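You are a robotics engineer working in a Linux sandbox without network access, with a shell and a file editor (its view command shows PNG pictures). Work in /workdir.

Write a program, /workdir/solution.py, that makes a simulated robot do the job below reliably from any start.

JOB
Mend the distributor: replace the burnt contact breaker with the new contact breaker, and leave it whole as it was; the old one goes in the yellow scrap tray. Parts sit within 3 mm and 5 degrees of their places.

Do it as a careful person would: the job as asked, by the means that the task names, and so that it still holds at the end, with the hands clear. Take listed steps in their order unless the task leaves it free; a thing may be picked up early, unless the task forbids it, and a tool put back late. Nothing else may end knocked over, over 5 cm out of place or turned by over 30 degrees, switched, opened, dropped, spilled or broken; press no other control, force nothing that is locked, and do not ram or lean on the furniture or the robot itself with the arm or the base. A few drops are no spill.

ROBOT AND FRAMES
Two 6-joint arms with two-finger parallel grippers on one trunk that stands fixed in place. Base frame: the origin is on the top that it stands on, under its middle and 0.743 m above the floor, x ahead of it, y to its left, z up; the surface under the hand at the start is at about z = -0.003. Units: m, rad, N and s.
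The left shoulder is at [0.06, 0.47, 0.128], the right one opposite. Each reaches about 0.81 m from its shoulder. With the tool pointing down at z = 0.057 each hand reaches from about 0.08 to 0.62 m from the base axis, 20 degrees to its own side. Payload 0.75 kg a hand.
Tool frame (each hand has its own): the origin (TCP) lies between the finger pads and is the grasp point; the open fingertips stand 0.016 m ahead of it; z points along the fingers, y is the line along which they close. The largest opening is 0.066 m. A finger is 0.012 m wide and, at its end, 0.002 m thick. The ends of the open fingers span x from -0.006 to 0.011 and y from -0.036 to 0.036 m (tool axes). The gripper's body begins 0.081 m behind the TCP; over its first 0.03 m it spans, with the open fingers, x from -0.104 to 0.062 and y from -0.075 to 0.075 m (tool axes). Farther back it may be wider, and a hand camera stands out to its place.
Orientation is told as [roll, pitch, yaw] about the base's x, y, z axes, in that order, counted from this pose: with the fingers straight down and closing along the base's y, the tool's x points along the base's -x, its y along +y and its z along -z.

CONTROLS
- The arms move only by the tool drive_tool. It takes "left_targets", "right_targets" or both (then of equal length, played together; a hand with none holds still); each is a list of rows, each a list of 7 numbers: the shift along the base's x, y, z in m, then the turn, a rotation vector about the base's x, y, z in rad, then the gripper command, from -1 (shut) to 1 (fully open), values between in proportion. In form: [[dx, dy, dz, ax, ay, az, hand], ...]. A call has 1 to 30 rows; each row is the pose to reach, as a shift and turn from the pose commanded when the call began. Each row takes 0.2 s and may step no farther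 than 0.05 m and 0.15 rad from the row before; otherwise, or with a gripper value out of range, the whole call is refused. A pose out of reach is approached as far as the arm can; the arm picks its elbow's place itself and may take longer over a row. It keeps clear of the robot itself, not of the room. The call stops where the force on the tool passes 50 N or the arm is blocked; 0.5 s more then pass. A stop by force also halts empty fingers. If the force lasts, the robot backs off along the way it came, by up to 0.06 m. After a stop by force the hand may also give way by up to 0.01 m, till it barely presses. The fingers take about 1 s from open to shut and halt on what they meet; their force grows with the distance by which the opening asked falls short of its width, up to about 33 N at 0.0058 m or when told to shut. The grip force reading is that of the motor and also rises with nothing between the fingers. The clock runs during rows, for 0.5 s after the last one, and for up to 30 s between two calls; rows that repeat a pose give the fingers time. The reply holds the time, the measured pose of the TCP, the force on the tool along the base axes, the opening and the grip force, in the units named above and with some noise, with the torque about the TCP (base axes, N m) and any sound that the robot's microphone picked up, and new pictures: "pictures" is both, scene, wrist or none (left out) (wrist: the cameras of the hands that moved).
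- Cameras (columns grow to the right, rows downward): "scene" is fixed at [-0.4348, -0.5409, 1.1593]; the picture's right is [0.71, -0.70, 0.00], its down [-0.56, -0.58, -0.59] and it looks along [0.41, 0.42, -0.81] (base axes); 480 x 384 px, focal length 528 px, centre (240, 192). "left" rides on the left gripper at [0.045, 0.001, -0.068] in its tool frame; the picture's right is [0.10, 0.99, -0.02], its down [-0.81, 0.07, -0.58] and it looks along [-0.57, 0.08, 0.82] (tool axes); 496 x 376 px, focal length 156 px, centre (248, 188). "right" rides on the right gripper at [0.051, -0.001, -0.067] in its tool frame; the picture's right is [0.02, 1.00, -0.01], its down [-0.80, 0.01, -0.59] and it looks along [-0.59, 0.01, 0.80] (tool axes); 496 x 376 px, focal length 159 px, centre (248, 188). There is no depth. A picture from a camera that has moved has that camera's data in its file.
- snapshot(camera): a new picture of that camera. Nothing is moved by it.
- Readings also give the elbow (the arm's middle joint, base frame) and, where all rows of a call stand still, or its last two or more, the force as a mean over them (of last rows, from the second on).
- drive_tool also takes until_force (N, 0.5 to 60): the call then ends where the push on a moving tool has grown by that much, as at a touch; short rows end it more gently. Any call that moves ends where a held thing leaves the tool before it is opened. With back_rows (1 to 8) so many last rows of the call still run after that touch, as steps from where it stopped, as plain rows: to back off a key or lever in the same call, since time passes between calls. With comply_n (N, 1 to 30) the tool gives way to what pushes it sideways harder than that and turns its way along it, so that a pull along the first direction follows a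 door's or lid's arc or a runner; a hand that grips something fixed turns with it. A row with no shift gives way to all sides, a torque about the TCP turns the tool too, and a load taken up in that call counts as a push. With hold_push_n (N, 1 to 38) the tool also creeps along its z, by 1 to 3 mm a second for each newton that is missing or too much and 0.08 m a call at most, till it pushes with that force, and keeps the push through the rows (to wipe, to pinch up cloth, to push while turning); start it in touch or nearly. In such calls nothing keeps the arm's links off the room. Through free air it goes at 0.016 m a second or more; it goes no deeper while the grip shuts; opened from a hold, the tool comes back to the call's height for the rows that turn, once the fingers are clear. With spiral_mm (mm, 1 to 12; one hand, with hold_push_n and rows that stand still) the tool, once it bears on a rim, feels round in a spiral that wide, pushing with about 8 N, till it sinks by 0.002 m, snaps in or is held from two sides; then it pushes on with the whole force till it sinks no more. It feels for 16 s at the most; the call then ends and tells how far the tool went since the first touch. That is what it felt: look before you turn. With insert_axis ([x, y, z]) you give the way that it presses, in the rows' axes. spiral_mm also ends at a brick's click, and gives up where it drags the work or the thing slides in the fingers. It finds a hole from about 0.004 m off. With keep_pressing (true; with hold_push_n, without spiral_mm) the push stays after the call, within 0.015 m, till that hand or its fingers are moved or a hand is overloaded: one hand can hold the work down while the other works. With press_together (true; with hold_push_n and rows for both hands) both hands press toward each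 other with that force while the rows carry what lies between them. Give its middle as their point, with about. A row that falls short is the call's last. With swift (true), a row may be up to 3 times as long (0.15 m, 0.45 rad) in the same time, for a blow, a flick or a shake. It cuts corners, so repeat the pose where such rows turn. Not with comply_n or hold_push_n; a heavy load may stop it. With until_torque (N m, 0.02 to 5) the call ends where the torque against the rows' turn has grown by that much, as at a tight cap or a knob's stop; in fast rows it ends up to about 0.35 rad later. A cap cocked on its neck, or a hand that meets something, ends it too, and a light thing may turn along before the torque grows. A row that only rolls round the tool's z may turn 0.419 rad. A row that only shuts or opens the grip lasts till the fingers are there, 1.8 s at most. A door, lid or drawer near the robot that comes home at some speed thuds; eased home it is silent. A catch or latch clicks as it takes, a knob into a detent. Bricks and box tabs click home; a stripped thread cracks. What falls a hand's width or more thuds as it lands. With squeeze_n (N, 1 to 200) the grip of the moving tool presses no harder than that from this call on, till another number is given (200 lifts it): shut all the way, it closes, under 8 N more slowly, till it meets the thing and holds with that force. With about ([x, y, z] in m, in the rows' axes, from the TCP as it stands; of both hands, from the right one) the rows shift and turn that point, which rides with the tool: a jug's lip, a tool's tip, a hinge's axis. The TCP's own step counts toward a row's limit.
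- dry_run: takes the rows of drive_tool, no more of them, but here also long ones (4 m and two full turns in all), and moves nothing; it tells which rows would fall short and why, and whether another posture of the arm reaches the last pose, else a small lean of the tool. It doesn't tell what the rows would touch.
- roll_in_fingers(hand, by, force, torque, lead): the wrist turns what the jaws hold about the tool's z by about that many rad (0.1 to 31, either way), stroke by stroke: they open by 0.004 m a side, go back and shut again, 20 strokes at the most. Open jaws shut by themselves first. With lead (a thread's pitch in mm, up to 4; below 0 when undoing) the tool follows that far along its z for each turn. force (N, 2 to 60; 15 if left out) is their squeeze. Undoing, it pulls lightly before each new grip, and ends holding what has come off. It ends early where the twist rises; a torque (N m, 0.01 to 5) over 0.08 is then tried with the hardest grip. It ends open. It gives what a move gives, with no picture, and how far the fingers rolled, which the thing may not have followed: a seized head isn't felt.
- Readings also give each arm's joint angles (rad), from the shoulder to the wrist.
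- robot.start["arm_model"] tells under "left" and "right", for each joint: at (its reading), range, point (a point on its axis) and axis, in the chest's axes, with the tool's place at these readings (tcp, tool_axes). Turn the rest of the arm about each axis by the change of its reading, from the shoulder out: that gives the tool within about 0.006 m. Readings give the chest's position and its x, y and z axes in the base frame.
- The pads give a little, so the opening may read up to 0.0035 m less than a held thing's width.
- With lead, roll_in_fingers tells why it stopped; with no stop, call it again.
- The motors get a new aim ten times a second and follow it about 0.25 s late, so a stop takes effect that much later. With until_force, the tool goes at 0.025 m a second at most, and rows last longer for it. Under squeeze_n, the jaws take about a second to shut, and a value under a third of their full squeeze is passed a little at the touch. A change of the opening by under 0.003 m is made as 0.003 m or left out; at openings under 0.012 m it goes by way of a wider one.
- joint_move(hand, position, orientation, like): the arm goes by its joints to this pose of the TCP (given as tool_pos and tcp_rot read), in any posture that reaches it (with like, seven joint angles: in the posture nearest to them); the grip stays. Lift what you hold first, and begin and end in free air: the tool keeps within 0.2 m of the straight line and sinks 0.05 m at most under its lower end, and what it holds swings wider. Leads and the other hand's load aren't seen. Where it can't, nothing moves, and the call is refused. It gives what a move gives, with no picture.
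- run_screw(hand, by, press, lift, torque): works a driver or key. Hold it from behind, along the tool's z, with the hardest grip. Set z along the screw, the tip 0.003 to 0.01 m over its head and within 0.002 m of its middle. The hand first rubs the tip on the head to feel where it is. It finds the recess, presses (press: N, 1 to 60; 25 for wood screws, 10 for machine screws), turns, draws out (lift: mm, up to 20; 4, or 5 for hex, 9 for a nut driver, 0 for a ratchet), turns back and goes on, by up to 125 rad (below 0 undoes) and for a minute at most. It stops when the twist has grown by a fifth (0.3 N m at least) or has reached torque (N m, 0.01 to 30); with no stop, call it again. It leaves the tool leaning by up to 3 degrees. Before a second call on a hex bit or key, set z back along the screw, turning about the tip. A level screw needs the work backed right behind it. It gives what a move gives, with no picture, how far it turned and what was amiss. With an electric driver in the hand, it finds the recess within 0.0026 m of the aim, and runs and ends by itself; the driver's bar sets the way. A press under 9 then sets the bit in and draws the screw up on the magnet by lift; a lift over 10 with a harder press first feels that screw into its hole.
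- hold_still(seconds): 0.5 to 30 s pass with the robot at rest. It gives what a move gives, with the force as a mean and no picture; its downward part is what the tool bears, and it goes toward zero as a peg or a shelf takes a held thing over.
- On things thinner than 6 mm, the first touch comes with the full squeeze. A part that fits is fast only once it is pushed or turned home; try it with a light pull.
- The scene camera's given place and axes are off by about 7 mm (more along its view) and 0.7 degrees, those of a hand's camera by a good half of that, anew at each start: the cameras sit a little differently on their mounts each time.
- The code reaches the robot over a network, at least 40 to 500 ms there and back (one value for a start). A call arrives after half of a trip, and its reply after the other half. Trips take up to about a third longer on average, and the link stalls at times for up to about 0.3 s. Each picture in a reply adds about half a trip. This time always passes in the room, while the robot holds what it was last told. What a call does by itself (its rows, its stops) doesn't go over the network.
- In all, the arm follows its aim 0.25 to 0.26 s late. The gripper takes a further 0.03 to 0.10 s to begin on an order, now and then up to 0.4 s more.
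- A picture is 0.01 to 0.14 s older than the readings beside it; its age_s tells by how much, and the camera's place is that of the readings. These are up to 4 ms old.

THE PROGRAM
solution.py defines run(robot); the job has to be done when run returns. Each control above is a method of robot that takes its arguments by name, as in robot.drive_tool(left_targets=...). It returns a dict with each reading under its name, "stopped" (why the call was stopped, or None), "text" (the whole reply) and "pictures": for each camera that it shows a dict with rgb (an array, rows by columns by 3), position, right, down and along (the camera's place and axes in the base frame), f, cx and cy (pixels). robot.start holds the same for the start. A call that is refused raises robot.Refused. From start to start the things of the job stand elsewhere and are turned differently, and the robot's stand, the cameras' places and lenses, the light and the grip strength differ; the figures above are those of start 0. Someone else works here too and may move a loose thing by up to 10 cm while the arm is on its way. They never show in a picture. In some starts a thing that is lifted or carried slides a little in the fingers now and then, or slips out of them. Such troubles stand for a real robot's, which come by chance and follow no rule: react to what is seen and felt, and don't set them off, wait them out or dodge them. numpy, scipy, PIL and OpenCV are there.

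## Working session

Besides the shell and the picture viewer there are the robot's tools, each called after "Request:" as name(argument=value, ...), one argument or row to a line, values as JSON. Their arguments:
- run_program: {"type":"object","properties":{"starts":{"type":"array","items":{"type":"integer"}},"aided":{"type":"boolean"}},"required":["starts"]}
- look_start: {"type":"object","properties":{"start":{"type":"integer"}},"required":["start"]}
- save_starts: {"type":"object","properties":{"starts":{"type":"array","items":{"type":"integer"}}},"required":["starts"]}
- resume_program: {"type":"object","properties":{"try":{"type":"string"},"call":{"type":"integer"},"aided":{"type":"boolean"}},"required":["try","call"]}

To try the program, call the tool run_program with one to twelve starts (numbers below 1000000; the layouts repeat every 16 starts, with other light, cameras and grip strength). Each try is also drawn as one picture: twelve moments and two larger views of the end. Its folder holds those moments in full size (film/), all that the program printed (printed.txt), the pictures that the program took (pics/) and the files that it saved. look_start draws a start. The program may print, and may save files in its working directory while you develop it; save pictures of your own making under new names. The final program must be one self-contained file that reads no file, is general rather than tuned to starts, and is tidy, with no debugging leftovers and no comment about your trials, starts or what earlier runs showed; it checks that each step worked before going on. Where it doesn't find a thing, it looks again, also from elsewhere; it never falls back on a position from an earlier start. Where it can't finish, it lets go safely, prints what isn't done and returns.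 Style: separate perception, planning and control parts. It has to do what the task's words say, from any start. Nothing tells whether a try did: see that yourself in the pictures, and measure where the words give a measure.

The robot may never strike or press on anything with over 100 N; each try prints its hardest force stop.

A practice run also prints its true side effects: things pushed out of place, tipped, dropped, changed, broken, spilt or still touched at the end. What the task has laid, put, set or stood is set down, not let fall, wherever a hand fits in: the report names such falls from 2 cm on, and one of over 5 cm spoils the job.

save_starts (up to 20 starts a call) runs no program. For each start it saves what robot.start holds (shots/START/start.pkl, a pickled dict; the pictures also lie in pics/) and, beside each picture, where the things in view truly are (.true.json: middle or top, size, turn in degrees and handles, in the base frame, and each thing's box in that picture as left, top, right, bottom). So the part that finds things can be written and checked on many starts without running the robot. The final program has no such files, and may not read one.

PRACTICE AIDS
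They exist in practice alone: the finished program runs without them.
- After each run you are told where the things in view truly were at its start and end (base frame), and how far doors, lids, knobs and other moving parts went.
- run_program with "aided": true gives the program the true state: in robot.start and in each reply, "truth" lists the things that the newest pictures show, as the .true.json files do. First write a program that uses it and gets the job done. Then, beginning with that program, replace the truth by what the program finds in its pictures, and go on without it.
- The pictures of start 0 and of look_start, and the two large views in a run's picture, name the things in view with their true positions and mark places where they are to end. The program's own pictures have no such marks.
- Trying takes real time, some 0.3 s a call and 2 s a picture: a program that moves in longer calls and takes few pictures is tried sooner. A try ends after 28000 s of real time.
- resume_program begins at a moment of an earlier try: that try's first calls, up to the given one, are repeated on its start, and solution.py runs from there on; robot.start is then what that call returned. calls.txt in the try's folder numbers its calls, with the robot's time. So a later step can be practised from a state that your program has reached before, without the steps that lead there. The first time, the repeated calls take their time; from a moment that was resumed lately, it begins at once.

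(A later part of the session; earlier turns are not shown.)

```bash
cd /workdir && cat src/20_calib.py src/30_fit.py
```

```text
# ======================================================================================
# Perception: pictures and self-calibration
# ======================================================================================

class Camera:
    """A hand's camera at certain joint readings; what the hand holds is given in the tool's axes."""

    def __init__(self, kin, read_joints, opening, load=None):
        self.kin, self.read_joints, self.opening, self.load = kin, read_joints, opening, load
        self.focal, self.centre, self.size = kin.lens
        self.locate()

    def locate(self):
        """Take the camera's and the tool's pose from the present calibration."""
        self.camera = self.kin.camera(self.read_joints)
        self.tool = self.kin.tool(self.read_joints + self.kin.offsets)
        self.eye = self.camera[:3, 3]
        self.hand = [thing.at(self.tool @ thing.frame) for thing in (fingers(self.opening), self.load) if thing]

    def project(self, points):
        local = (np.asarray(points) - self.eye) @ self.camera[:3, :3]
        return local[..., :2] / np.maximum(local[..., 2:], 1e-3) * self.focal + self.centre

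    def contains(self, points, border=4):
        pixels = self.project(points)
        ahead = (np.asarray(points) - self.eye) @ self.camera[:3, 2] > 0.01
        return ahead & np.all((pixels > border) & (pixels < self.size - 1 - border), -1)

    def sees(self, points, things):
        """Which points lie in the picture and behind none of the things."""
        shown = self.contains(points)
        for thing in things:
            centre, radius = thing.ball
            rays = points - self.eye
            share = np.clip(rays @ (centre - self.eye) / np.sum(rays ** 2, 1), 0, 1)
            near = shown & (np.linalg.norm(self.eye + share[:, None] * rays - centre, axis=1) < radius)
            if near.any():
                shown[near] = thing.entries(self.eye, points[near]).min(0) > 1
        return shown


class View(Camera):
    """A picture of a hand's camera."""

    def __init__(self, kin, picture, opening, load=None):
        super().__init__(kin, kin.joints(read_camera(picture) @ inverse(kin.nominal_mount)), opening, load)
        self.rgb = np.ascontiguousarray(picture["rgb"], dtype=np.uint8)

    def mask(self, things):
        """Pixels in which these things show."""
        mask = np.zeros(self.rgb.shape[:2], np.uint8)
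        for thing in things:
            for solid in thing.solids:
                points = thing.to_world(solid.samples[:, :3])
                points = points[(points - self.eye) @ self.camera[:3, 2] > 0.005]
                if len(points):
                    cv2.fillConvexPoly(mask, cv2.convexHull(np.int32(self.project(points).round())), 1)
        return mask > 0

    def sample(self, image, points, shifts):
        """Values of an image of this view where the points show, a row for each shift of them."""
        local, moved = np.float32((points - self.eye) @ self.camera[:3, :3]), np.float32(shifts @ self.camera[:3, :3])
        x, y, z = local.T[:, None] + moved.T[..., None]
        zoom, (column, row) = np.float32(self.focal) / np.maximum(z, 1e-3), np.float32(self.centre)
        return cv2.remap(image, x * zoom + column, y * zoom + row, cv2.INTER_LINEAR, borderMode=cv2.BORDER_REPLICATE)

    def colours(self, pixels):
        """Interpolated colours at an array of rows by columns of pixel positions."""
        pixels = pixels.astype(np.float32)
        return cv2.remap(self.smooth, pixels[..., 0], pixels[..., 1], cv2.INTER_CUBIC,
                         borderMode=cv2.BORDER_REPLICATE)

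    def smooth(self):
        return cv2.GaussianBlur(self.rgb.astype(np.float32), (0, 0), 0.6)

    def hand_mask(self):
        return self.mask(self.hand)

    def edge_field(self):
        """Products xx, xy and yy of the unit normals of the picture's clear edges."""
        dx, dy = (cv2.Sobel(self.smooth, -1, *order, scale=1 / 8) for order in ((1, 0), (0, 1)))
        field = np.stack([(dx * dx).sum(2), (dx * dy).sum(2), (dy * dy).sum(2)], -1)
        power = field[..., 0] + field[..., 2]
        return cv2.GaussianBlur(field / (ndimage.maximum_filter(power, 5) + FAINT_EDGE ** 2)[..., None], (0, 0), 0.5)


class Calibrator:
    """Bundle adjustment of encoder offsets and camera mounts on natural features."""

    PRIOR = np.r_[np.array([0.7, 0.7, 0.7, 2.5, 2.5, 2.5]) * DEG, [4 * MM] * 3, [0.4 * DEG] * 3]
    JITTER = np.r_[[0.15 * MM] * 3, [0.02 * DEG] * 3]
    PIXEL_NOISE = 0.3

    def __init__(self, kinematics):
        self.kinematics = list(kinematics)
        self.sift = cv2.SIFT_create(nfeatures=900, contrastThreshold=0.012, enable_precise_upscale=True)
        self.views, self.features, self.links = [], [], []
        self.cloud = np.zeros((0, 3))

    def add(self, view):
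        """Match a new picture against all earlier ones."""
        grey = cv2.cvtColor(view.rgb, cv2.COLOR_RGB2GRAY)
        keys, descriptors = self.sift.detectAndCompute(grey, np.uint8(~ndimage.binary_dilation(view.hand_mask, iterations=12)))
        if len(keys) < 20:
            return
        spots = (np.array([key.pt for key in keys]) - view.centre) / view.focal
        descriptors = np.sqrt(descriptors / descriptors.sum(1, keepdims=True))
        for index, (old_spots, old_descriptors) in enumerate(self.features):
            new, old = self._match(descriptors, old_descriptors)
            if len(new) < 18:
                continue
            _, good = cv2.findEssentialMat(spots[new], old_spots[old], np.eye(3),
                                           cv2.RANSAC, 0.99, 0.8 / view.focal, 200)
            if good is not None and good.sum() >= 16:
                good = good.ravel() > 0
                self.links += [((len(self.views), a), (index, b)) for a, b in zip(new[good], old[good])]
        self.views.append(view)
        self.features.append((spots, descriptors))

    @staticmethod
    def _match(first, second):
        likeness = first @ second.T
        rows, best = np.arange(len(first)), likeness.argmax(1)
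        runner_up, winner = np.partition(likeness, -2, axis=1)[:, -2:].T
        clear = (likeness.argmax(0)[best] == rows) & (1 - winner < 0.6 * (1 - runner_up))
        return rows[clear], best[clear]

    def _tracks(self):
        """View index, point index and image position of every observation."""
        parent = {}

        def root(node):
            while parent.setdefault(node, node) != node:
                parent[node] = parent[parent[node]]
                node = parent[node]
            return node

        for a, b in self.links:
            parent[root(a)] = root(b)
        groups = {}
        for node in list(parent):
            groups.setdefault(root(node), []).append(node)
        tracks = [g for g in groups.values() if len(g) >= 3 and len({v for v, _ in g}) == len(g)]
        if len(tracks) < 40:
            raise StepFailed("too few features to calibrate the arms")
        rows = np.array([(v, n, *self.features[v][0][k]) for n, g in enumerate(tracks) for v, k in g])
        return rows[:, 0].astype(int), rows[:, 1].astype(int), rows[:, 2:]

    @staticmethod
    def _triangulate(cameras, point, spots):
        rays = unit(np.einsum("nij,nj->ni", cameras[:, :3, :3], np.c_[spots, np.ones(len(spots))]))
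        eyes = cameras[:, :3, 3]
        across = np.eye(3) - rays[:, :, None] * rays[:, None]
        a, b = np.zeros((point.max() + 1, 3, 3)), np.zeros((point.max() + 1, 3))
        np.add.at(a, point, across + 1e-4 * np.eye(3))
        np.add.at(b, point, np.einsum("nij,nj->ni", across, eyes) + 1e-4 * (eyes + rays))
        return np.linalg.solve(a, b[..., None])[..., 0]

    def _reduced_system(self, cameras, cloud, view, point, spots, softness):
        """Normal equations for the camera poses, with the points eliminated."""
        focal = np.array([v.focal for v in self.views])[view]
        axes, sight = cameras[view, :3, :3], cloud[point] - cameras[view, :3, 3]
        local = np.einsum("nji,nj->ni", axes, sight)
        depth = np.maximum(local[:, 2:], 0.01)
        residual = (local[:, :2] / depth - spots) * focal[:, None]
        miss = np.linalg.norm(residual, axis=1)
        weight = (local[:, 2] > 0.02) / np.hypot(1, miss / softness) / self.PIXEL_NOISE
        lens = np.concatenate([np.eye(2) / depth[:, None], (-local[:, :2] / depth ** 2)[..., None]], 2)
        by_point = lens @ axes.transpose(0, 2, 1) * (focal * weight)[:, None, None]
        by_camera = np.concatenate([-by_point, by_point @ cross_matrices(sight)], 2)
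        residual = residual * weight[:, None]
        n_views, n_points = len(cameras), len(cloud)
        cc, pp = np.zeros((n_views, 6, 6)), np.tile(10 * np.eye(3), (n_points, 1, 1))
        c_pull, p_pull = np.zeros((n_views, 6)), np.zeros((n_points, 3))
        np.add.at(cc, view, by_camera.transpose(0, 2, 1) @ by_camera)
        np.add.at(pp, point, by_point.transpose(0, 2, 1) @ by_point)
        np.add.at(c_pull, view, np.einsum("nij,ni->nj", by_camera, residual))
        np.add.at(p_pull, point, np.einsum("nij,ni->nj", by_point, residual))
        cp = np.zeros((n_views, 6, n_points, 3))
        cp[view, :, point, :] = by_camera.transpose(0, 2, 1) @ by_point
        cp, pp_inverse = cp.reshape(-1, n_points, 3), np.linalg.inv(pp)
        gain = np.einsum("anj,njk->ank", cp, pp_inverse).reshape(6 * n_views, -1)
        cp = cp.reshape(6 * n_views, -1)

        def point_step(camera_step):
            return -np.einsum("nij,nj->ni", pp_inverse, p_pull + (camera_step @ cp).reshape(-1, 3))

        spread = np.sqrt(np.trace(pp_inverse, axis1=1, axis2=2))
        return block_diag(*cc) - gain @ cp.T, c_pull.ravel() - gain @ p_pull.ravel(), point_step, miss, spread

    def _sensitivity(self):
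        """Change of every camera pose with the arms' errors and with its own reading noise."""
        by_errors = np.zeros((len(self.views), 6, len(self.kinematics), 12))
        for n, view in enumerate(self.views):
            for k, nudge in enumerate(1e-5 * np.eye(12)):
                nudged = view.kin.camera(view.read_joints, view.kin.errors + nudge)
                by_errors[n, :, self.kinematics.index(view.kin), k] = difference(nudged, view.camera) / 1e-5
        return np.hstack([by_errors.reshape(6 * len(self.views), -1), np.eye(6 * len(self.views))])

    def solve(self):
        """Update the arms' calibration and the cloud of well-measured points."""
        view, point, spots = self._tracks()
        jitter = np.zeros((len(self.views), 6))
        stiffness = np.r_[np.tile(self.PRIOR, len(self.kinematics)), np.tile(self.JITTER, len(self.views))] ** -2
        for round_, softness in enumerate([12, 10, 8, 6, 4, 3, 2, 1.5, 1, 1, 0.7, 0.5, 0.5, 0.5, 0.5, 0.5]):
            cameras = np.array([displaced(v.camera, j) for v, j in zip(self.views, jitter)])
            if round_ in (0, 2, 4, 6, 9):
                cloud = self._triangulate(cameras[view], point, spots)
                chain = self._sensitivity()
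            hessian, pull, point_step, miss, spread = self._reduced_system(
                cameras, cloud, view, point, spots, softness)
            state = np.r_[np.ravel([kin.errors for kin in self.kinematics]), jitter.ravel()]
            step = -np.linalg.solve(chain.T @ hessian @ chain + np.diag(stiffness),
                                    chain.T @ pull + stiffness * state)
            cloud = cloud + point_step(chain @ step)
            for n, kin in enumerate(self.kinematics):
                kin.errors = kin.errors + step[12 * n:12 * n + 12]
            jitter += step[12 * len(self.kinematics):].reshape(-1, 6)
            for v in self.views:
                v.locate()
        if np.median(miss) > 0.8:
            raise StepFailed("the calibration of the arms does not fit the pictures")
        share = np.bincount(point, miss < 1.0) / np.bincount(point)
        self.cloud = cloud[(spread < 4 * MM) & (share > 0.75)]


# ======================================================================================
# Perception: fitting shapes to pictures
# ======================================================================================

FAINT_EDGE = 5.0  # colour change a pixel at which an edge counts half


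def edge_normals(view, points, directions):
    """Pixels of edge points, the edges' normals there, and how long a piece each stands for."""
    pixels = view.project(points)
    along = view.project(points + MM * directions) - pixels
    return pixels, unit(along)[:, ::-1] * [1, -1], np.minimum(np.linalg.norm(along, axis=1) / 1.5, 1)


def edge_profiles(view, pixels, normals, offsets):
    """Contrast across each edge, at these offsets along its normal."""
    spots = pixels[:, None] + np.r_[offsets[0] - 0.5, offsets, offsets[-1] + 0.5][:, None] * normals[:, None]
    along = (normals[:, ::-1] * [0.7, -0.7])[:, None]
    colours = (view.colours(spots - along) + view.colours(spots + along)) / 2
    return np.linalg.norm(colours[:, 2:] - colours[:, :-2], axis=2)


def nearest_edges(view, pixels, normals, reach):
    """Distance to the likeliest edge along each normal, and how far it can be trusted."""
    offsets = np.arange(-np.ceil(2 * reach + 2), np.ceil(2 * reach + 2) + 0.1, 0.5)
    contrast = edge_profiles(view, pixels, normals, offsets)
    before, here, after = contrast[:, :-2], contrast[:, 1:-1], contrast[:, 2:]
    place = offsets[1:-1] + 0.25 * (after - before) / np.maximum(2 * here - before - after, 1e-6)
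    trust = ((here >= before) & (here > after)) * here ** 2 / (here ** 2 + FAINT_EDGE ** 2)
    trust = trust * (0.5 + 0.5 * here / (here + 5 * FAINT_EDGE)) / (1 + (place / reach) ** 2) ** 2
    trust *= (here / (ndimage.maximum_filter1d(here, 13, axis=1) + 1e-6)) ** 2  # halos of sharpened edges
    best = np.arange(len(pixels)), trust.argmax(1)
    return np.clip(place[best], offsets[0], offsets[-1]), trust[best]


def edge_sensitivity(view, points, normals):
    """Pixels by which each point moves along its normal for a metre along each base axis."""
    local = (points - view.eye) @ view.camera[:3, :3]
    in_camera = np.c_[normals, -np.sum(normals * local[:, :2], 1) / local[:, 2]]
    return in_camera * view.focal / local[:, 2:] @ view.camera[:3, :3].T


def fit_edges(thing, views, spread, others=(), reaches=(2, 1.5, 1, 1, 1), axes=np.eye(3)):
    """Move a thing until its edges lie on those of the pictures.

    `spread` tells how far it may be off: shift and turn along `axes`, and relative size.
    Returns the thing and the share of its edges that were found.
    """
    prior, axes = thing, block_diag(axes, axes, 1)
    stiffness = axes @ np.diag(np.maximum(spread, 1e-7) ** -2.0) @ axes.T
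    found = 0.0
    for reach in reaches:
        hessian = stiffness.copy()
        pull = stiffness @ np.r_[difference(prior.frame, thing.frame), np.log(prior.scale / thing.scale)]
        found, expected = 0.0, 1e-6
        for view in views:
            points, directions = thing.visible_edges(view, [*others, *view.hand])
            if len(points) == 0:
                continue
            pixels, normals, lengths = edge_normals(view, points, directions)
            offsets, trust = nearest_edges(view, pixels, normals, reach)
            by_shift, lever = edge_sensitivity(view, points, normals), points - thing.position
            rows = np.c_[by_shift, np.cross(lever, by_shift), np.sum(lever * by_shift, 1)]
            weighted = rows.T * trust * lengths / reach ** 2
            hessian, pull = hessian + weighted @ rows, pull + weighted @ offsets
            found, expected = found + trust @ lengths, expected + lengths.sum()
        step = np.linalg.solve(hessian, pull)
        thing = Thing(thing.solids, displaced(thing.frame, step), thing.scale * np.exp(step[6]))
        found /= expected
    return thing, found


def leeway(side, height, lean, turn, size=0.0):
    """Spread for `fit_edges`, from millimetres and degrees."""
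    return np.array([side * MM, side * MM, height * MM, lean * DEG, lean * DEG, turn * DEG, size])


def paint_scores(colours, backdrop):
    """How well colours suit each of the paints, from -1 to 1, against a backdrop's colour."""
    logs, backdrop = np.log(np.maximum(colours, 0) + 8), np.log(backdrop + 8)
    red, yellow = logs[..., 0] - logs[..., 1], logs[..., 1] - logs[..., 2]
    lighter = logs.mean(-1) - backdrop.mean()
    is_red = (red - 0.33) / 0.15
    is_yellow = (yellow - 0.3 - 3 * np.maximum(red - 0.3, 0)) / 0.15
    plain = 1 - np.maximum(is_red, is_yellow)
    return np.tanh(np.stack([np.minimum(is_red, 2 - is_yellow), is_yellow, np.minimum((-lighter - 0.4) / 0.3, plain),
                             np.minimum((lighter - 0.2) / 0.2, plain), np.minimum(0.3, plain)], -1))


def look_up(image, pixels):
    pixels = pixels.astype(np.float32)
    return cv2.remap(image, pixels[..., 0], pixels[..., 1], cv2.INTER_LINEAR, borderMode=cv2.BORDER_REPLICATE)


class Matcher:
    """Rates poses of a thing near one place by the paints and edges that the views show."""

    EDGE_WEIGHT = 4.0

    def __init__(self, near, views, others=(), paint_weight=1.0):
        self.views, self.others, self.paint_weight = views, list(others), paint_weight
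        self.paints = [self._paint_map(view, *near.ball) for view in views]

    @staticmethod
    def _paint_map(view, centre, radius):
        rows, columns = np.indices(view.hand_mask.shape)
        column, row = view.project(centre)
        away = np.hypot(rows - row, columns - column) / view.focal * np.linalg.norm(centre - view.eye) / radius
        around = (away > 0.8) & (away < 2.2) & ~view.hand_mask
        scores = paint_scores(view.smooth, np.median(view.smooth[around if around.any() else ~around], 0))
        scores[view.hand_mask, PAINTS.index("black")] = 0.5
        return scores.astype(np.float32)

    def rate(self, thing, shifts=np.zeros((1, 3)), with_edges=True):
        """How well paints and edges agree, for each shift of the thing."""
        paint, edge = np.zeros((2, len(shifts)))
        area = length = 1e-6
        for view, paint_map in zip(self.views, self.paints):
            points, paints = thing.visible_surface(view, [*self.others, *view.hand])
            if len(points) == 0:
                continue
            scores = view.sample(paint_map, points, shifts)[:, np.arange(len(points)), paints]
            weights = np.bincount(paints)[paints] ** -0.5  # a small patch of another paint tells much
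            paint, area = paint + scores @ weights, area + weights.sum()
            points, directions = thing.visible_edges(view, [*self.others, *view.hand]) if with_edges else ((), ())
            if len(points):
                _, normals, lengths = edge_normals(view, points, directions)
                weights = lengths[:, None] * normals[:, [0, 0, 1]] * normals[:, [0, 1, 1]] * [1, 2, 1]
                field = view.sample(view.edge_field, points, shifts)
                edge, length = edge + field.reshape(len(shifts), -1) @ np.float32(weights.ravel()), length + lengths.sum()
        return self.paint_weight * paint / area + self.EDGE_WEIGHT * edge / length

    def score(self, thing):
        return self.rate(thing)[0]

    def best(self, things, shifts, count=1, with_edges=True):
        """The likeliest of these poses, each under its best shift."""
        ranked = []
        for thing in things:
            scores = self.rate(thing, shifts, with_edges)
            ranked.append((scores.max(), thing.at(shifted(thing.frame, shifts[scores.argmax()]))))
        return [thing for _, thing in sorted(ranked, key=lambda entry: -entry[0])[:count]]


def lattice(step, *spans):
    """Shifts on a grid that reaches by the `spans` vectors to either side."""
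    counts = [int(np.ceil(np.linalg.norm(span) / step)) for span in spans]
    return np.array(list(itertools.product(*(np.linspace(-1, 1, 2 * n + 1) for n in counts)))) @ np.array(spans)


def level_lattice(step, span):
    return lattice(step, [span, 0, 0], [0, span, 0])


def angles(step, span):
    """Angles to either side of zero, or all round if `span` is a half turn."""
    count = int(np.ceil(span / step - 1e-6))
    return np.linspace(-span, span, 2 * count + 1)[int(span >= np.pi):]
```

```bash
cd /workdir && cat src/40_find.py src/45_bench.py
```

```text
# ======================================================================================
# Perception: finding things
# ======================================================================================

class TopView:
    """The paints of the working area on one level, from sight lines that pass the known things."""

    CELL = 2 * MM

    def __init__(self, views, height, things=()):
        x, y = np.meshgrid(np.arange(-0.08, 0.36, self.CELL), np.arange(-0.45, 0.45, self.CELL), indexing="ij")
        self.points = np.stack([x, y, np.full_like(x, height)], -1)
        total, count = np.zeros((*x.shape, len(PAINTS))), np.zeros(x.shape)
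        for view in views:
            pixels, sight = view.project(self.points), self.points - view.eye
            shown = (-sight[..., 2] > 0.4 * np.linalg.norm(sight, axis=-1)) & view.contains(self.points)
            shown &= look_up(np.uint8(ndimage.binary_dilation(view.mask([*things, *view.hand]), iterations=2)), pixels) == 0
            if shown.any():
                colours = view.colours(pixels)[shown]
                total[shown] += paint_scores(colours, np.median(colours, 0))
                count += shown
        self.scores = (total - 0.5) / (count[..., None] + 0.5)

    def spots(self, paint, radius, count):
        """Middles of the patches that look most like this paint."""
        score = ndimage.gaussian_filter(self.scores[..., PAINTS.index(paint)], radius / 2 / self.CELL)
        peaks = (score == ndimage.maximum_filter(score, int(4 * radius / self.CELL))) & (score > -0.7)
        return self.points[peaks][np.argsort(-score[peaks])][:count]

    def largest_patch(self, paint):
        labels, _ = ndimage.label(ndimage.binary_opening(self.scores[..., PAINTS.index(paint)] > 0.4, iterations=2))
        sizes = np.bincount(labels.ravel())[1:]
        return self.points[labels == 1 + sizes.argmax()] if len(sizes) else np.zeros((0, 3))


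def turns_of(thing, span, step=15 * DEG, about=None):
    """The thing turned about the vertical, by up to `span` either way."""
    return [thing.turned(UP * angle, thing.position if about is None else about) for angle in angles(step, span)]


def settle(guesses, views, others, shift, rise):
    """Fit a resting thing that is near one of the guesses; also gives its score."""
    matcher = Matcher(guesses[0], views, others)
    fits = []
    for rough in matcher.best(guesses, level_lattice(2 * MM, shift), 3, with_edges=False):
        turn = 10 * DEG if len(guesses) > 1 else 0
        near, = matcher.best(turns_of(rough, turn, 5 * DEG), level_lattice(0.8 * MM, min(shift, 4 * MM)))
        fits.append(fit_edges(near, views, leeway(2, rise / MM, 0, 0.4 * turn / DEG), others)[0])
    scores = [matcher.score(fit) for fit in fits]
    return fits[np.argmax(scores)], max(scores)


def fit_in_hand(thing, view, others, is_round):
    """Fit a held thing, which may have slid and turned between the pads; also gives its score."""
    axes, pads = view.tool[:3, :3], apply(view.tool, PAD_POINT)
    shifts = lattice(0.8 * MM, 8 * MM * axes[:, 0], 8 * MM * axes[:, 2])
    turns = [5 * DEG * (swing * axes[:, 1] + spin * thing.frame[:3, 2])
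             for swing in (0, -1, 1) for spin in ((0,) if is_round else (0, -1, 1, -2, 2))]
    matcher = Matcher(thing, [view], others, paint_weight=0.25)

    def fitted(start, swing):
        spread = np.r_[np.array([0.7, 0.4, 0.5]) * MM, np.array([swing, swing, 0 if is_round else 2]) * DEG, 0]
        return fit_edges(start, [view], spread, others, axes=axes)[0]

    def merit(fit):
        return matcher.score(fit) - 0.02 * fit.offset_from(thing) / MM

    best = fitted(thing, 0.3)
    for _ in range(6):
        starts = matcher.best([best.turned(turn, pads) for turn in turns], shifts, 3)
        rival = max((fitted(start, 1.0) for start in starts), key=merit)
        if merit(rival) < merit(best) + 0.05:
            break
        best = rival
    return best, matcher.score(best)


def clearness(camera, thing, others):
    """How large and how completely a camera sees a thing."""
    shown, _ = thing.visible_surface(camera, [*others, *camera.hand], 14)
    return len(shown) ** 2 / np.sum((thing.centre - camera.eye) ** 2)


def clearest_views(views, thing, others, count):
    worth = np.array([clearness(view, thing, others) for view in views])
    return [views[index] for index in np.argsort(-worth)[:count] if worth[index] > 0]


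def find_seated_cap(views):
    """The cap on the distributor, with its x axis pointing away from the vacuum can."""
    for spot in TopView(views, 1.5 * BODY_HEIGHT * MM).spots("red", 0.03, 3):
        sizes = [Thing(CAP, pose([*spot[:2], BODY_HEIGHT * scale * MM]), scale) for scale in np.arange(0.94, 1.23, 0.04)]
        middling = sizes[len(sizes) // 2]
        matcher = Matcher(middling, clearest_views(views, middling, (), 8))
        cap, = matcher.best(sizes, lattice(4 * MM, *np.diag([12, 12, 20]) * MM), with_edges=False)
        variants = [Thing(CAP, cap.turned(UP * angle).frame, cap.scale * factor)
                    for angle in np.arange(0, 90, 15) * DEG for factor in (0.97, 1, 1.03, 1.06)]
        cap, = matcher.best(variants, lattice(3 * MM, *6 * MM * np.eye(3)))
        cap, = matcher.best([cap.turned(UP * angle) for angle in angles(4 * DEG, 8 * DEG)], lattice(MM, *2 * MM * np.eye(3)))
        cap, _ = fit_edges(cap, views, leeway(4, 4, 0, 5, 0.03), reaches=(3, 2, 2, 1.5, 1, 1, 1))
        if matcher.score(cap) > 1.2:
            return max((cap.turned(UP * quarter * np.pi / 2, cap.position) for quarter in range(4)),
                       key=lambda turned: stand_score(turned, views))
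    raise StepFailed("the distributor is not in sight")


def stand_score(cap, views):
    """How well the views show the distributor's foot and vacuum can where this cap has them."""
    score = 0
    for thing, other in itertools.permutations(stand_under(cap)):
        score += Matcher(thing, clearest_views(views, thing, [cap, other], 5), [cap, other]).score(thing)
    return score


def find_mast(views, others):
    """Where the robot's own mast stands as the calibrated arms see it."""
    foot = Thing(MAST_FOOT, pose())
    near = clearest_views(views, foot, others, 10)
    foot, = Matcher(foot, near, others).best([foot], lattice(1.5 * MM, *np.diag([12, 12, 4]) * MM))
    return fit_edges(foot, near, leeway(3, 2, 0, 0), others)[0].frame


def find_leaflet(cloud, floor):
    """A wedge behind the board on which most of the cloud's points lie."""
    points = cloud[(cloud[:, 2] > floor + 0.02) & (cloud[:, 2] < 0.4) & (np.hypot(cloud[:, 0] - 0.2, cloud[:, 1]) < 0.45)]
    if len(points) < 30:
        raise StepFailed("the leaflet's stand is not in sight")
    a, b, c = points[np.random.default_rng(0).integers(len(points), size=(3, 300))]
    normals = unit(np.cross(b - a, c - a) + 1e-9)
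    level = np.abs(normals @ points.T - np.sum(normals * a, 1)[:, None]) < 4 * MM
    board = points[level[level.sum(1).argmax()]]
    normal = np.linalg.svd(board - board.mean(0), full_matrices=False)[2][2]
    normal *= np.sign(normal[0])
    frame = pose([*board.mean(0)[:2], floor], rot_z(np.arctan2(normal[1], normal[0])))
    local = apply(inverse(frame), board) / MM
    top, slope = local[:, 2].max() + 20, -normal[2] / np.hypot(*normal[:2])
    foot, ridge = slope * (np.array([0, top]) - local[:, 2].mean())
    profile = [(foot, 0), (ridge, top), (ridge + 60, top), (ridge + 60, 0)]
    ends = local[:, 1].min() - 35, local[:, 1].max() + 35
    return Thing([Loft("light", *([(x, end, z) for x, z in profile] for end in ends))], frame)


def find_tray(views, floor, things):
    """The yellow tray, or None."""
    patch = TopView(views, floor + TRAY_HEIGHT * MM, things).largest_patch("yellow")
    if len(patch) * TopView.CELL ** 2 < 0.06 ** 2:
        return None
    middle, sides, angle = cv2.minAreaRect(np.float32(patch[:, :2] / MM))
    rough = Thing(tray(*sides), pose([*np.multiply(middle, MM), floor], rot_z(angle * DEG)))
    return fit_edges(rough, clearest_views(views, rough, things, 6), leeway(3, 0, 0, 3, 0.03), things, (3, 2, 1.5, 1))[0]


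# ======================================================================================
# Perception: what is where
# ======================================================================================

Hold = collections.namedtuple("Hold", "point width yaws skew fits_seat")  # millimetres and degrees


@dataclasses.dataclass(eq=False)
class Part:
    """A loose thing: what is known of its kind, in millimetres, and where it is."""

    name: str
    solids: list
    period: float            # turn after which it looks the same; 0 if it is round
    holds: list = ()
    home: tuple = (0, 0, 0)  # its seat, from that of the cap
    gate: float = 0          # height over the seat at which it has to be lined up
    lift: float = 0          # height over the seat at which it is free
    depot: tuple = ()        # where it is best parked: metres ahead and to the side
    clicks: bool = False
    scrap: bool = False
    squeeze: float = 200     # newtons
    seated: bool = True
    seat: np.ndarray = None
    thing: Thing = None      # None while it is held or lost


def parts_list():
    all_round = range(0, 360, 15)
    cap_hold, shield_hold = Hold((0, 0, 41), 54.2, all_round, 0, True), Hold((0, 0, 14), 55, all_round, 0, True)
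    rotor_hold = Hold((0, 0, 9), 21.6, (0, 15, 30, 150, 165, 180, 195, 210, 330, 345), 0, True)
    breaker_holds = [Hold((-0.7, 0, 10), 25.4, (90, 270), 10, True), Hold((-8, 0, 10), 11.4, (0, 180), 10, False),
                     Hold((0, 0, 10), 11.6, (0, 180), 10, False), Hold((8.6, -0.7, 10), 10.2, (0, 180), 10, False)]
    breaker_facts = 2 * np.pi, breaker_holds, (0.7, -14.2, 3.4), 12, 12, (0.10, 0.16)
    return [Part("cap", CAP, np.pi / 2, [cap_hold], (0, 0, 0), 10, 52, (0.21, 0.29), clicks=True),
            Part("rotor arm", ROTOR, 2 * np.pi, [rotor_hold], (0, 0, 28.1), 15, 15, (0.18, 0.17), clicks=True),
            Part("dust shield", SHIELD, 0, [shield_hold], (0, 0, 3.4), 8, 41, (0.06, 0.27), squeeze=15),
            Part("burnt breaker", BURNT, *breaker_facts, scrap=True),
            Part("new breaker", BREAKER, *breaker_facts, seated=False),
            Part("scrap tray", [], np.pi, seated=False)]


class Bench:
    """What is known of the things on the bench."""

    RECOGNISED = 1.0  # least score of a fit that is believed

    def __init__(self, views, cloud):
        self.survey = views
        self.parts = self.cap, self.rotor, self.shield, self.burnt, self.breaker, self.tray = parts_list()
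        self.untouched = [part for part in self.parts if part.seated]
        self.barred_spots = []
        self.set_distributor(find_seated_cap(views))
        self.leaflet = find_leaflet(cloud, self.floor)
        self.mounts = robot_mounts(find_mast(views, [self.cap.thing, *self.stand]))
        self.spot(self.tray, views)
        self.spot(self.breaker, views)

    def set_distributor(self, cap):
        """Place the distributor and all that it holds under its cap."""
        self.scale = cap.scale
        self.floor = cap.position[2] - BODY_HEIGHT * cap.scale * MM
        self.body, self.stand = Thing(BODY, cap.frame, cap.scale), stand_under(cap)
        for part in self.parts:
            part.seat = pose(cap.to_world(part.home), cap.frame[:3, :3])
            if part.seated:
                part.thing = self.shape(part, part.seat)

    def shape(self, part, frame):
        return Thing(part.solids, frame, self.scale)

    def things(self, but=None, with_bowl=True):
        """All things except one part; without the bowl, also except the distributor's top and what sits there."""
        parts = [part.thing for part in self.parts if part is not but and (with_bowl or not part.seated)]
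        things = [*self.mounts, *self.stand, self.leaflet, self.body if with_bowl else None, *parts]
        return [thing for thing in things if thing]

    def spot(self, part, views):
        """Search the whole bench for a part."""
        others = self.things(part)
        if part is self.tray:
            part.thing = find_tray(views, self.floor, [thing for thing in others if thing is not self.burnt.thing])
            return part.thing is not None
        shape = self.shape(part, pose())
        top_view = TopView(views, self.floor + 1.5 * shape.centre[2], others)
        fits = [(None, self.RECOGNISED)]
        for spot in top_view.spots(part.solids[0].paint, part.solids[0].radii[0] * MM, 4):
            guess = shape.at(pose([*spot[:2], self.floor]))
            near = clearest_views(views, guess, others, 5)
            if near:
                fits.append(settle(turns_of(guess, part.period / 2), near, others, 14 * MM, 2 * MM))
        part.thing, _ = max(fits, key=lambda fit: fit[1])
        part.seated = False
        return part.thing is not None

    def measure(self, part, views):
        """Fit a part to close views of where it is believed to be; it is lost if it is not there."""
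        if part is self.cap and part in self.untouched:
            self.set_distributor(fit_edges(part.thing, views + self.survey, leeway(3, 3, 0.3, 3, 0.02))[0])
        if part.seated:
            guesses, shift, rise = turns_of(part.thing, part.period / 2, about=self.body.position), 2 * MM, MM
        else:
            guesses, shift, rise = turns_of(part.thing, part.period / 2), 12 * MM, 2 * MM
        thing, score = settle(guesses, views, self.things(part), shift, rise)
        part.thing = thing if score > self.RECOGNISED else None
        if part.thing and part in self.untouched:
            self._note_seat(part)
        return part.thing is not None

    def _note_seat(self, part):
        """Remember how a part sat before it was first touched."""
        self.untouched.remove(part)
        if part is self.burnt:  # its pins stand square to the body, which is measured better
            squares = turns_of(self.shape(part, part.seat), np.pi, np.pi / 2, self.body.position)
            square = min(squares, key=part.thing.offset_from)
            part.thing = square if square.offset_from(part.thing) < 4 * MM else part.thing
            self.breaker.seat = part.thing.frame
        part.seat = part.thing.frame

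    def has_moved(self, part, view):
        """Whether this view shows that a part is not where it was."""
        others = self.things(part)
        if len(part.thing.visible_surface(view, [*others, *view.hand])[0]) < 0.5 * len(part.thing.visible_surface(view)[0]) + 1:
            return False
        thing, score = settle(turns_of(part.thing, min(part.period, 15 * DEG)), [view], others, 6 * MM, 0)
        return score < self.RECOGNISED or thing.offset_from(part.thing) > (10 if part is self.tray else 3.5) * MM

    def is_in_tray(self, part):
        place, (low, high) = self.tray.thing.to_local(part.thing.centre), self.tray.thing.bounds
        return bool(np.all((low + TRAY_WALL < place) & (place < high - TRAY_WALL)))
```

```bash
cd /workdir && cat src/50_plan.py src/60_control.py
```

```text
# ======================================================================================
# Planning
# ======================================================================================

TRAVEL_GAP = 12 * MM              # kept on fast moves
NEAR_GAPS = 6 * MM, 3 * MM, 1.5 * MM  # kept on slow ones; the lesser only where there is no other way
RUN_UP = 12 * MM                  # straight way that the arm needs to get on its line
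PLAY = 4 * MM                     # between each open finger and the part

Grip = collections.namedtuple("Grip", "tool hold lean")  # `tool` is its pose in the part's axes
Way = collections.namedtuple("Way", "hover entry gate end")  # tool poses that lead into a tight place


def straight_path(kin, start, end, pace, swing=0.10):
    """Joint angles that lead the tool along a line, rolling within the wrist's range."""
    ends = kin.tool(start), kin.tool(end)
    count = int(np.ceil(max(1, distance(*ends) / pace, abs(end[5] - start[5]) / swing)))
    while True:
        path = []
        for share in np.linspace(0, 1, count + 1):
            blend = (1 - share) * ends[0] + share * ends[1]
            along = unit(blend[:3, 2])
            across = unit(np.cross(along, [1, 0, 0]))
            q = kin.joints(pose(blend[:3, 3], np.c_[np.cross(across, along), across, along]))
            q[5] = (1 - share) * start[5] + share * end[5]
            path.append(q)
        tools = [kin.tool(q) for q in path]
        if max(np.linalg.norm(difference(a, b)[3:]) for a, b in zip(tools[1:], tools)) <= swing + 0.01 or count > 200:
            return path[1:]
        count += 1 + count // 4


class Space:
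    """The room that an arm has among some things, with its load given in the tool's axes."""

    def __init__(self, kin, floor, things, opening, load=None):
        self.kin, self.floor, self.things = kin, floor, things
        self.points = np.vstack([thing.outline for thing in things])
        self.carried = [jaws(round(opening, 3)), Thing(PALM, pose())] + ([load] if load else [])
        self.forearm = Thing(FOREARM, pose())

    def gap(self, tool):
        """Least distance from the things; negative where the pose cannot be taken."""
        if self.kin.margin(tool) < 0.02:
            return -1
        outlines = [apply(tool, thing.outline) for thing in self.carried]
        if outlines[0][:, 2].min() < self.floor - 2 * MM:
            return -1
        elbow, _, _, axes = self.kin.chain(self.kin.joints(tool))
        forearm = pose(elbow, np.c_[np.cross(axes[2], axes[3]), axes[2], axes[3]])
        own = np.vstack([*outlines, apply(forearm, self.forearm.outline)])
        in_tool = apply(inverse(tool), self.points)
        return min(outlines[1][:, 2].min() - self.floor, *(thing.gap(own) for thing in self.things),
                   *(thing.gap(in_tool) for thing in self.carried))

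    def is_free(self, start, end, needed, tight_spots=()):
        """Whether a straight move keeps a gap; away from tight spots, if any are named, a wider one."""
        path = straight_path(self.kin, self.kin.joints(start), self.kin.joints(end), 12 * MM, 0.12)
        for q in path[::-3] + path[-2::-3] + path[-3::-3]:
            tool = self.kin.tool(q)
            away = min((distance(tool, spot) for spot in tight_spots), default=0)
            if self.gap(tool) < needed + min(0.2 * away, TRAVEL_GAP):
                return False
        return True

    def way_out(self, tool):
        """The nearest pose with room to travel that a slow, straight move reaches; or None."""
        here = self.gap(tool)
        if here >= TRAVEL_GAP:
            return tool
        directions = [-tool[:3, 2], UP] + [unit(UP + slant * level(angle)) for slant in (0.3, 0.8, 3)
                                           for angle in angles(45 * DEG, np.pi)]
        for length in np.arange(0.008, 0.25, 0.008):
            gaps = [self.gap(shifted(tool, length * direction)) for direction in directions]
            for direction, gap in zip(directions, gaps):
                if gap >= TRAVEL_GAP:
                    return shifted(tool, length * direction)
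            directions = [d for d, gap in zip(directions, gaps) if gap >= min(here - 0.5 * MM, NEAR_GAPS[0])]
        return None

    def route(self, start, end):
        """Poses through which to travel to `end`, if need be by way of the resting pose; or None."""
        if short := self._short_route(start, end):
            return short
        rest = resting_pose(np.sign(self.kin.shoulder[1]))
        there = self._short_route(rest, end)
        back = there and self._short_route(start, rest)
        return back and back + there

    def _short_route(self, start, end):
        """The shortest way with two corners at most; or None."""
        stops = [start, *self._corners(start)], [end, *self._corners(end)]
        pairs = sorted(itertools.product(*(range(len(side)) for side in stops)), key=lambda pair: (
            distance(start, stops[0][pair[0]]) + distance(stops[0][pair[0]], stops[1][pair[1]])
            + distance(stops[1][pair[1]], end) + 0.02 * np.count_nonzero(pair)))
        for tight_spots in ((start, end), ()):
            free = functools.partial(self.is_free, needed=TRAVEL_GAP - 2 * MM, tight_spots=tight_spots)
            reached = functools.cache(lambda side, index: index == 0 or free(stops[side][0], stops[side][index]))
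            for a, b in pairs:
                if reached(0, a) and reached(1, b) and free(stops[0][a], stops[1][b]):
                    return stops[0][a:a + bool(a)] + stops[1][b:b + bool(b)] + [end]
        return None

    def _corners(self, tool):
        """Poses above and round a pose, mostly towards the shoulder; some with the hand straightened."""
        inward = unit((self.kin.shoulder - tool[:3, 3]) * [1, 1, 0])
        corners = [shifted(tool, rise * UP + pull * inward + [ahead, 0, 0]) for rise in (0, 0.025, 0.06, 0.11, 0.17, 0.23)
                   for pull, ahead in ((0, 0), (0.06, 0), (0.14, 0), (0.24, 0.02), (0.05, 0.06), (0.06, -0.02), (0.06, 0.02))]
        corners += [pointing_down(tool[:3, 3] + rise * UP + pull * inward, np.arctan2(-inward[1], -inward[0]))
                    for rise in (0.06, 0.14, 0.22) for pull in (0, 0.1, 0.2)]
        return [corner for corner in corners[1:] if corner[2, 3] < 0.34 and self.kin.margin(corner) > 0.02]

    def viewpoints(self, thing, others, count, least_rise):
        """Tool poses from which the hand's camera sees a thing well, and from different sides."""
        top = np.r_[thing.centre[:2], thing.outline[:, 2].max()]
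        tools, sights, worth = [], [], []
        for yaw, back in itertools.product(angles(30 * DEG, np.pi), (0.0, 0.04, 0.10)):
            for rise in least_rise + np.array([0, 0.023, 0.06, 0.11, 0.17]):
                tool = pointing_down(top + rise * UP - back * level(yaw), yaw)
                if self.gap(tool) >= TRAVEL_GAP:
                    joints = self.kin.joints(tool)
                    camera = Camera(self.kin, joints - self.kin.offsets, FULL_OPENING)
                    tools.append(tool)
                    sights.append(unit(thing.centre - camera.eye))
                    worth.append(clearness(camera, thing, others) / (1 + 0.15 * joints[5] ** 2))
                    break
        chosen, worth = [], np.array(worth)
        while len(chosen) < count and worth.any():
            best = worth.argmax()
            chosen.append(tools[best])
            worth = worth * np.minimum(np.sum((sights - sights[best]) ** 2, 1), 1)
        return sorted(chosen, key=lambda tool: self.kin.joints(tool)[5])


class Planner:
    """Chooses arms, grips, places and the ways to them."""

    def __init__(self, bench, kinematics):
        self.bench, self.kinematics = bench, kinematics

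    def space(self, kin, opening, load=None, but=None, with_bowl=True):
        return Space(kin, self.bench.floor, self.bench.things(but, with_bowl), opening, load)

    def opening(self, grip):
        return min(grip.hold.width * self.bench.scale * MM + 2 * PLAY, FULL_OPENING)

    def grips(self, part, at_seat, to_seat):
        """Grips on a part, each with a measure of how awkward it is."""
        leans = angles(10 * DEG, 0 if at_seat else 10 * DEG if to_seat else 50 * DEG)
        for hold in (hold for hold in part.holds if hold.fits_seat or not (at_seat or to_seat)):
            skews = angles(10 * DEG, 0 if at_seat else hold.skew * DEG)
            for yaw, skew, lean in itertools.product(np.multiply(hold.yaws, DEG), skews, leans):
                pads = pointing_down(np.multiply(hold.point, self.bench.scale * MM), yaw + skew) @ pose(axes=rot_y(lean))
                yield Grip(pads @ pose(-PAD_POINT), hold, lean), 1.5 * abs(lean) + 2 * abs(skew) - 0.3 * hold.fits_seat

    def hand_way(self, kin, part, grip, place, at_seat, needed):
        """The way of the open hand round a part at a place; or None."""
        end, opening, thing = place @ grip.tool, self.opening(grip), self.bench.shape(part, place)
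        points = apply(inverse(end), thing.outline)
        gate = FINGERTIP + 3 * MM - points[np.abs(points[:, 1]) > opening / 2 - PLAY - 3 * MM, 2].min(initial=FINGERTIP)
        wide = Space(kin, self.bench.floor, [*self.bench.things(part), thing], opening)
        return self._way(self.space(kin, opening, None, part, not at_seat), wide, end, -end[:3, 2], gate, gate + RUN_UP, needed)

    def load_way(self, kin, part, grip, place, at_seat, needed):
        """The way of a held part down to a place; or None."""
        opening, load = self.opening(grip), self.bench.shape(part, inverse(grip.tool))
        gate, lift = np.multiply((part.gate, part.lift), self.bench.scale * MM) if at_seat else (6 * MM, 0)
        return self._way(self.space(kin, opening, None, part, not at_seat), self.space(kin, opening, load, part),
                         place @ grip.tool, UP, gate, max(lift, gate + RUN_UP), needed)

    def pressing_way(self, kin, part):
        """The way of the shut fingers onto the top of a seated part; or None."""
        top = part.thing.to_world([0, 0, part.thing.bounds[1, 2]])
        ends = [pointing_down(top, yaw) @ pose([-PAD_POINT[0], 0, -FINGERTIP]) for yaw in angles(30 * DEG, np.pi)]
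        spaces = self.space(kin, 0, with_bowl=False), self.space(kin, 0)
        return first(self._way(*spaces, end, UP, 4 * MM, 4 * MM + RUN_UP, NEAR_GAPS[0])
                     for end in sorted(ends, key=lambda end: abs(kin.joints(end)[5])))

    @staticmethod
    def _way(near, wide, end, outward, gate, entry, needed):
        entry = shifted(end, entry * outward)
        hover = wide.way_out(entry) if near.is_free(entry, end, needed) and near.gap(entry) >= needed else None
        return None if hover is None else Way(hover, entry, shifted(end, gate * outward), end)

    def way_to_goal(self, kin, part, grip, needed):
        """The way of a held part to its seat or, if it is scrap, into the tray; or None."""
        if part.scrap:
            places = self._places(kin, part, grip, self.bench.tray.thing.position + TRAY_FLOOR * MM * UP)
        else:
            places = [part.seat] if grip.hold.fits_seat and abs(grip.lean) < 15 * DEG else []
        return first(self.load_way(kin, part, grip, place, not part.scrap, needed) for place in places)

    def way_to_bench(self, kin, part, grip, needed):
        """The way of a held part to a free spot from which it can go on to its goal; or None."""
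        for spot in self._free_spots(part, np.multiply(part.depot, [1, np.sign(kin.shoulder[1])])):
            for place in self._places(kin, part, grip, spot):
                way = self.load_way(kin, part, grip, place, False, needed)
                if way and self.pick(part, place, False, self.way_to_goal):
                    return way
        return None

    def _places(self, kin, part, grip, spot):
        """Upright poses of a part at a spot that the arm reaches, those with its wrist least rolled first."""
        middle = self.bench.shape(part, pose()).centre * [1, 1, 0]
        straight = kin.joints(pose(spot) @ grip.tool)[5]
        places = [pose(spot, rot_z(straight + turn)) @ pose(-middle) for turn in sorted(angles(45 * DEG, np.pi), key=abs)]
        return [place for place in places if kin.margin(place @ grip.tool) > 0.1]

    def _free_spots(self, part, wish):
        """Spots with room round them, those near `wish` first."""
        radius = max(np.ptp(self.bench.shape(part, pose()).outline[:, 0]) / 2, 0.02)
        grid = np.array(list(itertools.product(np.arange(radius - 0.01, 0.22, 0.005), np.arange(-0.29, 0.295, 0.005))))
        room = np.full(len(grid), np.inf)
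        for thing in self.bench.things(part):
            sides = ConvexHull(thing.outline[:, :2]).equations
            room = np.minimum(room, (grid @ sides[:, :2].T + sides[:, 2]).max(1) - radius)
        for spot in self.bench.barred_spots:
            room[np.linalg.norm(grid - spot[:2], axis=1) < 2 * radius] = 0
        merit = 15 * np.minimum(room, 0.035) - np.linalg.norm(grid - wish, axis=1)
        while (room > 0.012).any():
            spot = grid[np.argmax(np.where(room > 0.012, merit, -np.inf))]
            yield np.r_[spot, self.bench.floor]
            room[np.linalg.norm(grid - spot, axis=1) < 0.035] = 0

    def pick(self, part, place, at_seat, onward):
        """Arm, grip and way for taking a part from a place so that `onward` finds a way for it; or None."""
        to_seat = onward == self.way_to_goal and not part.scrap

        def cost(option):
            kin, grip, awkward = option
            rolls = [abs(kin.joints(frame @ grip.tool)[5]) for frame in (place, part.seat)]
            crowded = at_seat and not part.scrap and kin.shoulder[1] * self.bench.tray.thing.position[1] > 0
            behind_shaft = (at_seat or to_seat) and grip.tool[:2, 0] @ part.home[:2] < -1
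            return (0.2 * rolls[0] + 0.3 * rolls[1] * to_seat + 3 * np.linalg.norm(place[:3, 3] - kin.shoulder)
                    + awkward + crowded + behind_shaft)

        options = [(kin, grip, awkward) for kin in self.kinematics for grip, awkward in self.grips(part, at_seat, to_seat)
                   if kin.margin(place @ grip.tool) > 0.05]
        for needed, (kin, grip, _) in itertools.product(NEAR_GAPS, sorted(options, key=cost)):
            way = self.hand_way(kin, part, grip, place, at_seat, needed)
            if way and self.load_way(kin, part, grip, place, at_seat, needed) and onward(kin, part, grip, needed):
                return kin, grip, way
        return None


def first(candidates):
    return next(filter(None, candidates), None)


def resting_pose(side):
    return pointing_down([0.2, side * 0.40, 0.31], 0)


def survey_poses(side):
    """Poses from which an arm sees its half of the bench, with every joint taking part."""
    poses = [(.20, .30, .31, -0.6, 0, -.3), (.16, .20, .31, 0.4, -.3, 0), (.20, .10, .31, 0, -.2, .25),
             (.14, .08, .28, -0.8, -.4, -.2), (.12, .14, .26, -1.6, 0, 0), (.15, .12, .25, -2.5, -.2, .1),
             (.14, .05, .24, -1.2, -.2, 0), (.13, .04, .24, 0, -.15, -.3), (.13, .10, .24, 1.0, .1, 0),
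             (.08, .20, .24, 0, 0, 0), (.06, .24, .14, -0.6, -.4, -.3), (.04, .24, .09, -1.2, 0, 0),
             (.10, .24, .08, -1.9, -.2, .1), (.10, .24, .20, -1.0, .3, -.2), (.10, .28, .30, -0.5, 0, 0)]
    return [pointing_down([x, side * y, z], side * yaw, [side * roll, pitch, 0]) for x, y, z, yaw, roll, pitch in poses]


# ======================================================================================
# Control
# ======================================================================================

class Arm:
    """Drives one arm in calibrated coordinates, and makes up for its joints' sag and friction."""

    GIVE = np.array([0, 0.0039, 0.0027, 0.0039, 0.0039, 0])              # rad for a newton metre
    WEIGHT = 9.0                                                         # newtons by which the hand sags
    FRICTION = np.array([0.003, 0.008, 0.0075, 0.0024, 0.0037, 0.0036])  # rad by which a joint trails

    def __init__(self, robot, hand):
        self.robot, self.hand = robot, hand
        self.side = 1 if hand == "left" else -1
        self.kin = Kinematics(robot.start, hand)
        self.aimed_opening = FULL_OPENING
        self.clicked = False
        self._note(robot.start)
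        self._start_afresh()
        self.command = self._aim(self.meant)

    def _note(self, reply):
        self.read_joints = self.kin.joints(read_tool(reply, self.hand))
        self.opening = reply[self.hand + "_gripper_width"]
        self.force = np.array(reply[self.hand + "_contact_force"])
        self.clicked |= any(sound in str(reply.get("heard")) for sound in ("snap", "click"))

    def _start_afresh(self):
        self.meant = self.read_joints.copy()            # the readings that the last move was to end at
        self.drift = np.zeros(6)                        # the way that each joint last moved
        self.push = 0.0                                 # newtons with which the tool is to press down
        self.command = self.kin.tool(self.read_joints)  # the pose at which the motors are believed to aim

    @property
    def tool(self):
        return self.kin.tool(self.read_joints + self.kin.offsets)

    @property
    def goal(self):
        return self.kin.tool(self.meant + self.kin.offsets)

    def look(self, load=None):
        reply = self.robot.snapshot(camera=self.hand)
        return View(self.kin, reply["pictures"][self.hand], self.opening, load)

    def _drive(self, steps, **options):
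        grip = float(np.clip(2 * self.aimed_opening / FULL_OPENING - 1, -1, 1))
        rows = [[*map(float, step), grip] for step in steps]
        reply = self.robot.drive_tool(**{self.hand + "_targets": rows}, **options)
        self._note(reply)
        if reply["stopped"] or "now the measured one" in reply["text"]:
            self._start_afresh()
            raise Setback(f"the {self.hand} arm {reply['stopped'] or 'fell short'}")

    def _aim(self, readings):
        """The command under which the arm goes on to these joint readings."""
        self.drift = np.clip(self.drift + (readings - self.meant) / self.FRICTION, -1, 1)
        self.meant = readings
        sag = (self.WEIGHT - self.push) * self.GIVE * self.kin.jacobian(readings)[2]
        return self.kin.tool(readings + sag + self.FRICTION * self.drift)

    def _play(self, path):
        """Pass through these joint angles."""
        for begin in range(0, len(path), 29):
            aims = [self._aim(q - self.kin.offsets) for q in path[begin:begin + 29]]
            steps = [difference(aim, self.command) for aim in aims]
            if np.linalg.norm(steps[0][:3]) > 0.045 or np.linalg.norm(steps[0][3:]) > 0.14:
                steps.insert(0, steps[0] / 2)
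            self.command = aims[-1]
            self._drive(steps)

    def _path(self, target, pace):
        return straight_path(self.kin, self.meant + self.kin.offsets, self.kin.joints(target), pace)

    def _learn(self, gain, except_along=np.zeros(3)):
        """Put a share of the present miss down to the command."""
        miss = np.clip(difference(self.tool, self.goal), -0.02, 0.02)
        miss[:3] -= except_along * (miss[:3] @ except_along)
        self.command = displaced(self.command, gain * miss)

    def grip(self, opening, **options):
        self.aimed_opening = opening
        self._drive(np.zeros((3, 6)), **options)

    def move(self, target, pace):
        """Go along a straight line, by `pace` in each row."""
        self._play(self._path(target, pace))

    def travel(self, target):
        """Go through free air and come to rest within some millimetres of `target`."""
        path = self._path(target, 0.03)
        self._play(path + 2 * path[-1:])
        self._learn(0.3)

    def creep(self, target, steer=True, resistance=5.0):
        """Feel the way to `target` in small steps; false where something is met first.

        The tool is steered along its line unless something else guides it.
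        """
        line = difference(target, self.goal)
        if np.linalg.norm(line[:3]) < MM:
            return True
        ahead = unit(line[:3])
        stuck, free_force = 0.0, max(-self.force @ ahead, 3.0)
        while (left := difference(target, self.tool)[:3] @ ahead) > 0.7 * MM:
            step, before = np.clip(0.7 * left, MM, 3 * MM if left < 0.025 else 6 * MM), self.tool
            self.move(pose(self.goal[:3, 3] + step * ahead, target[:3, :3]), 0.55 * step)
            moved, force = difference(self.tool, before)[:3] @ ahead, -self.force @ ahead
            stuck = stuck + step - moved if moved < 0.6 * step else 0.0
            rise = (force - free_force) / resistance
            if stuck > 1.8 * MM * resistance or (stuck > 2.5 * MM and rise > 1) or rise > 2.2:
                return False
            if not stuck:
                free_force += np.clip(force - free_force, -1, 0.4)
                self._learn(0.5 * steer, ahead)
        return True

    def line_up(self, way, point, tolerance):
        """Go from the way's entry to its gate until a point of the tool arrives there closely."""
        for attempt in range(5):
            if not self.creep(way.gate):
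                raise Setback("the hand met something on its way")
            miss = apply(self.tool, point) - apply(way.gate, point)
            off_line = np.linalg.norm(np.cross(miss, unit(difference(way.gate, way.entry)[:3])))
            turned = np.linalg.norm(difference(self.tool, way.gate)[3:])
            if max(off_line / tolerance, turned / (1.2 * DEG)) < 1 + 0.25 * attempt:
                return
            self.move(shifted(way.gate, RUN_UP * unit(difference(way.entry, way.gate)[:3])), 4 * MM)
        raise Setback("the hand did not get on its line")

    def press(self, force):
        """Press straight down, harder and harder, until it clicks or `force` is reached; then ease off."""
        while not self.clicked and self.force[2] < force and self.push < 1.5 * force:
            self.push += 3.0
            self._play(2 * [self.meant + self.kin.offsets])
        self.relax()

    def relax(self):
        """Stay where the tool is, without pushing or pulling."""
        self.push, self.drift, self.meant = 0.0, self.drift / 2, self.read_joints.copy()
        self._play(2 * [self.meant + self.kin.offsets])
```

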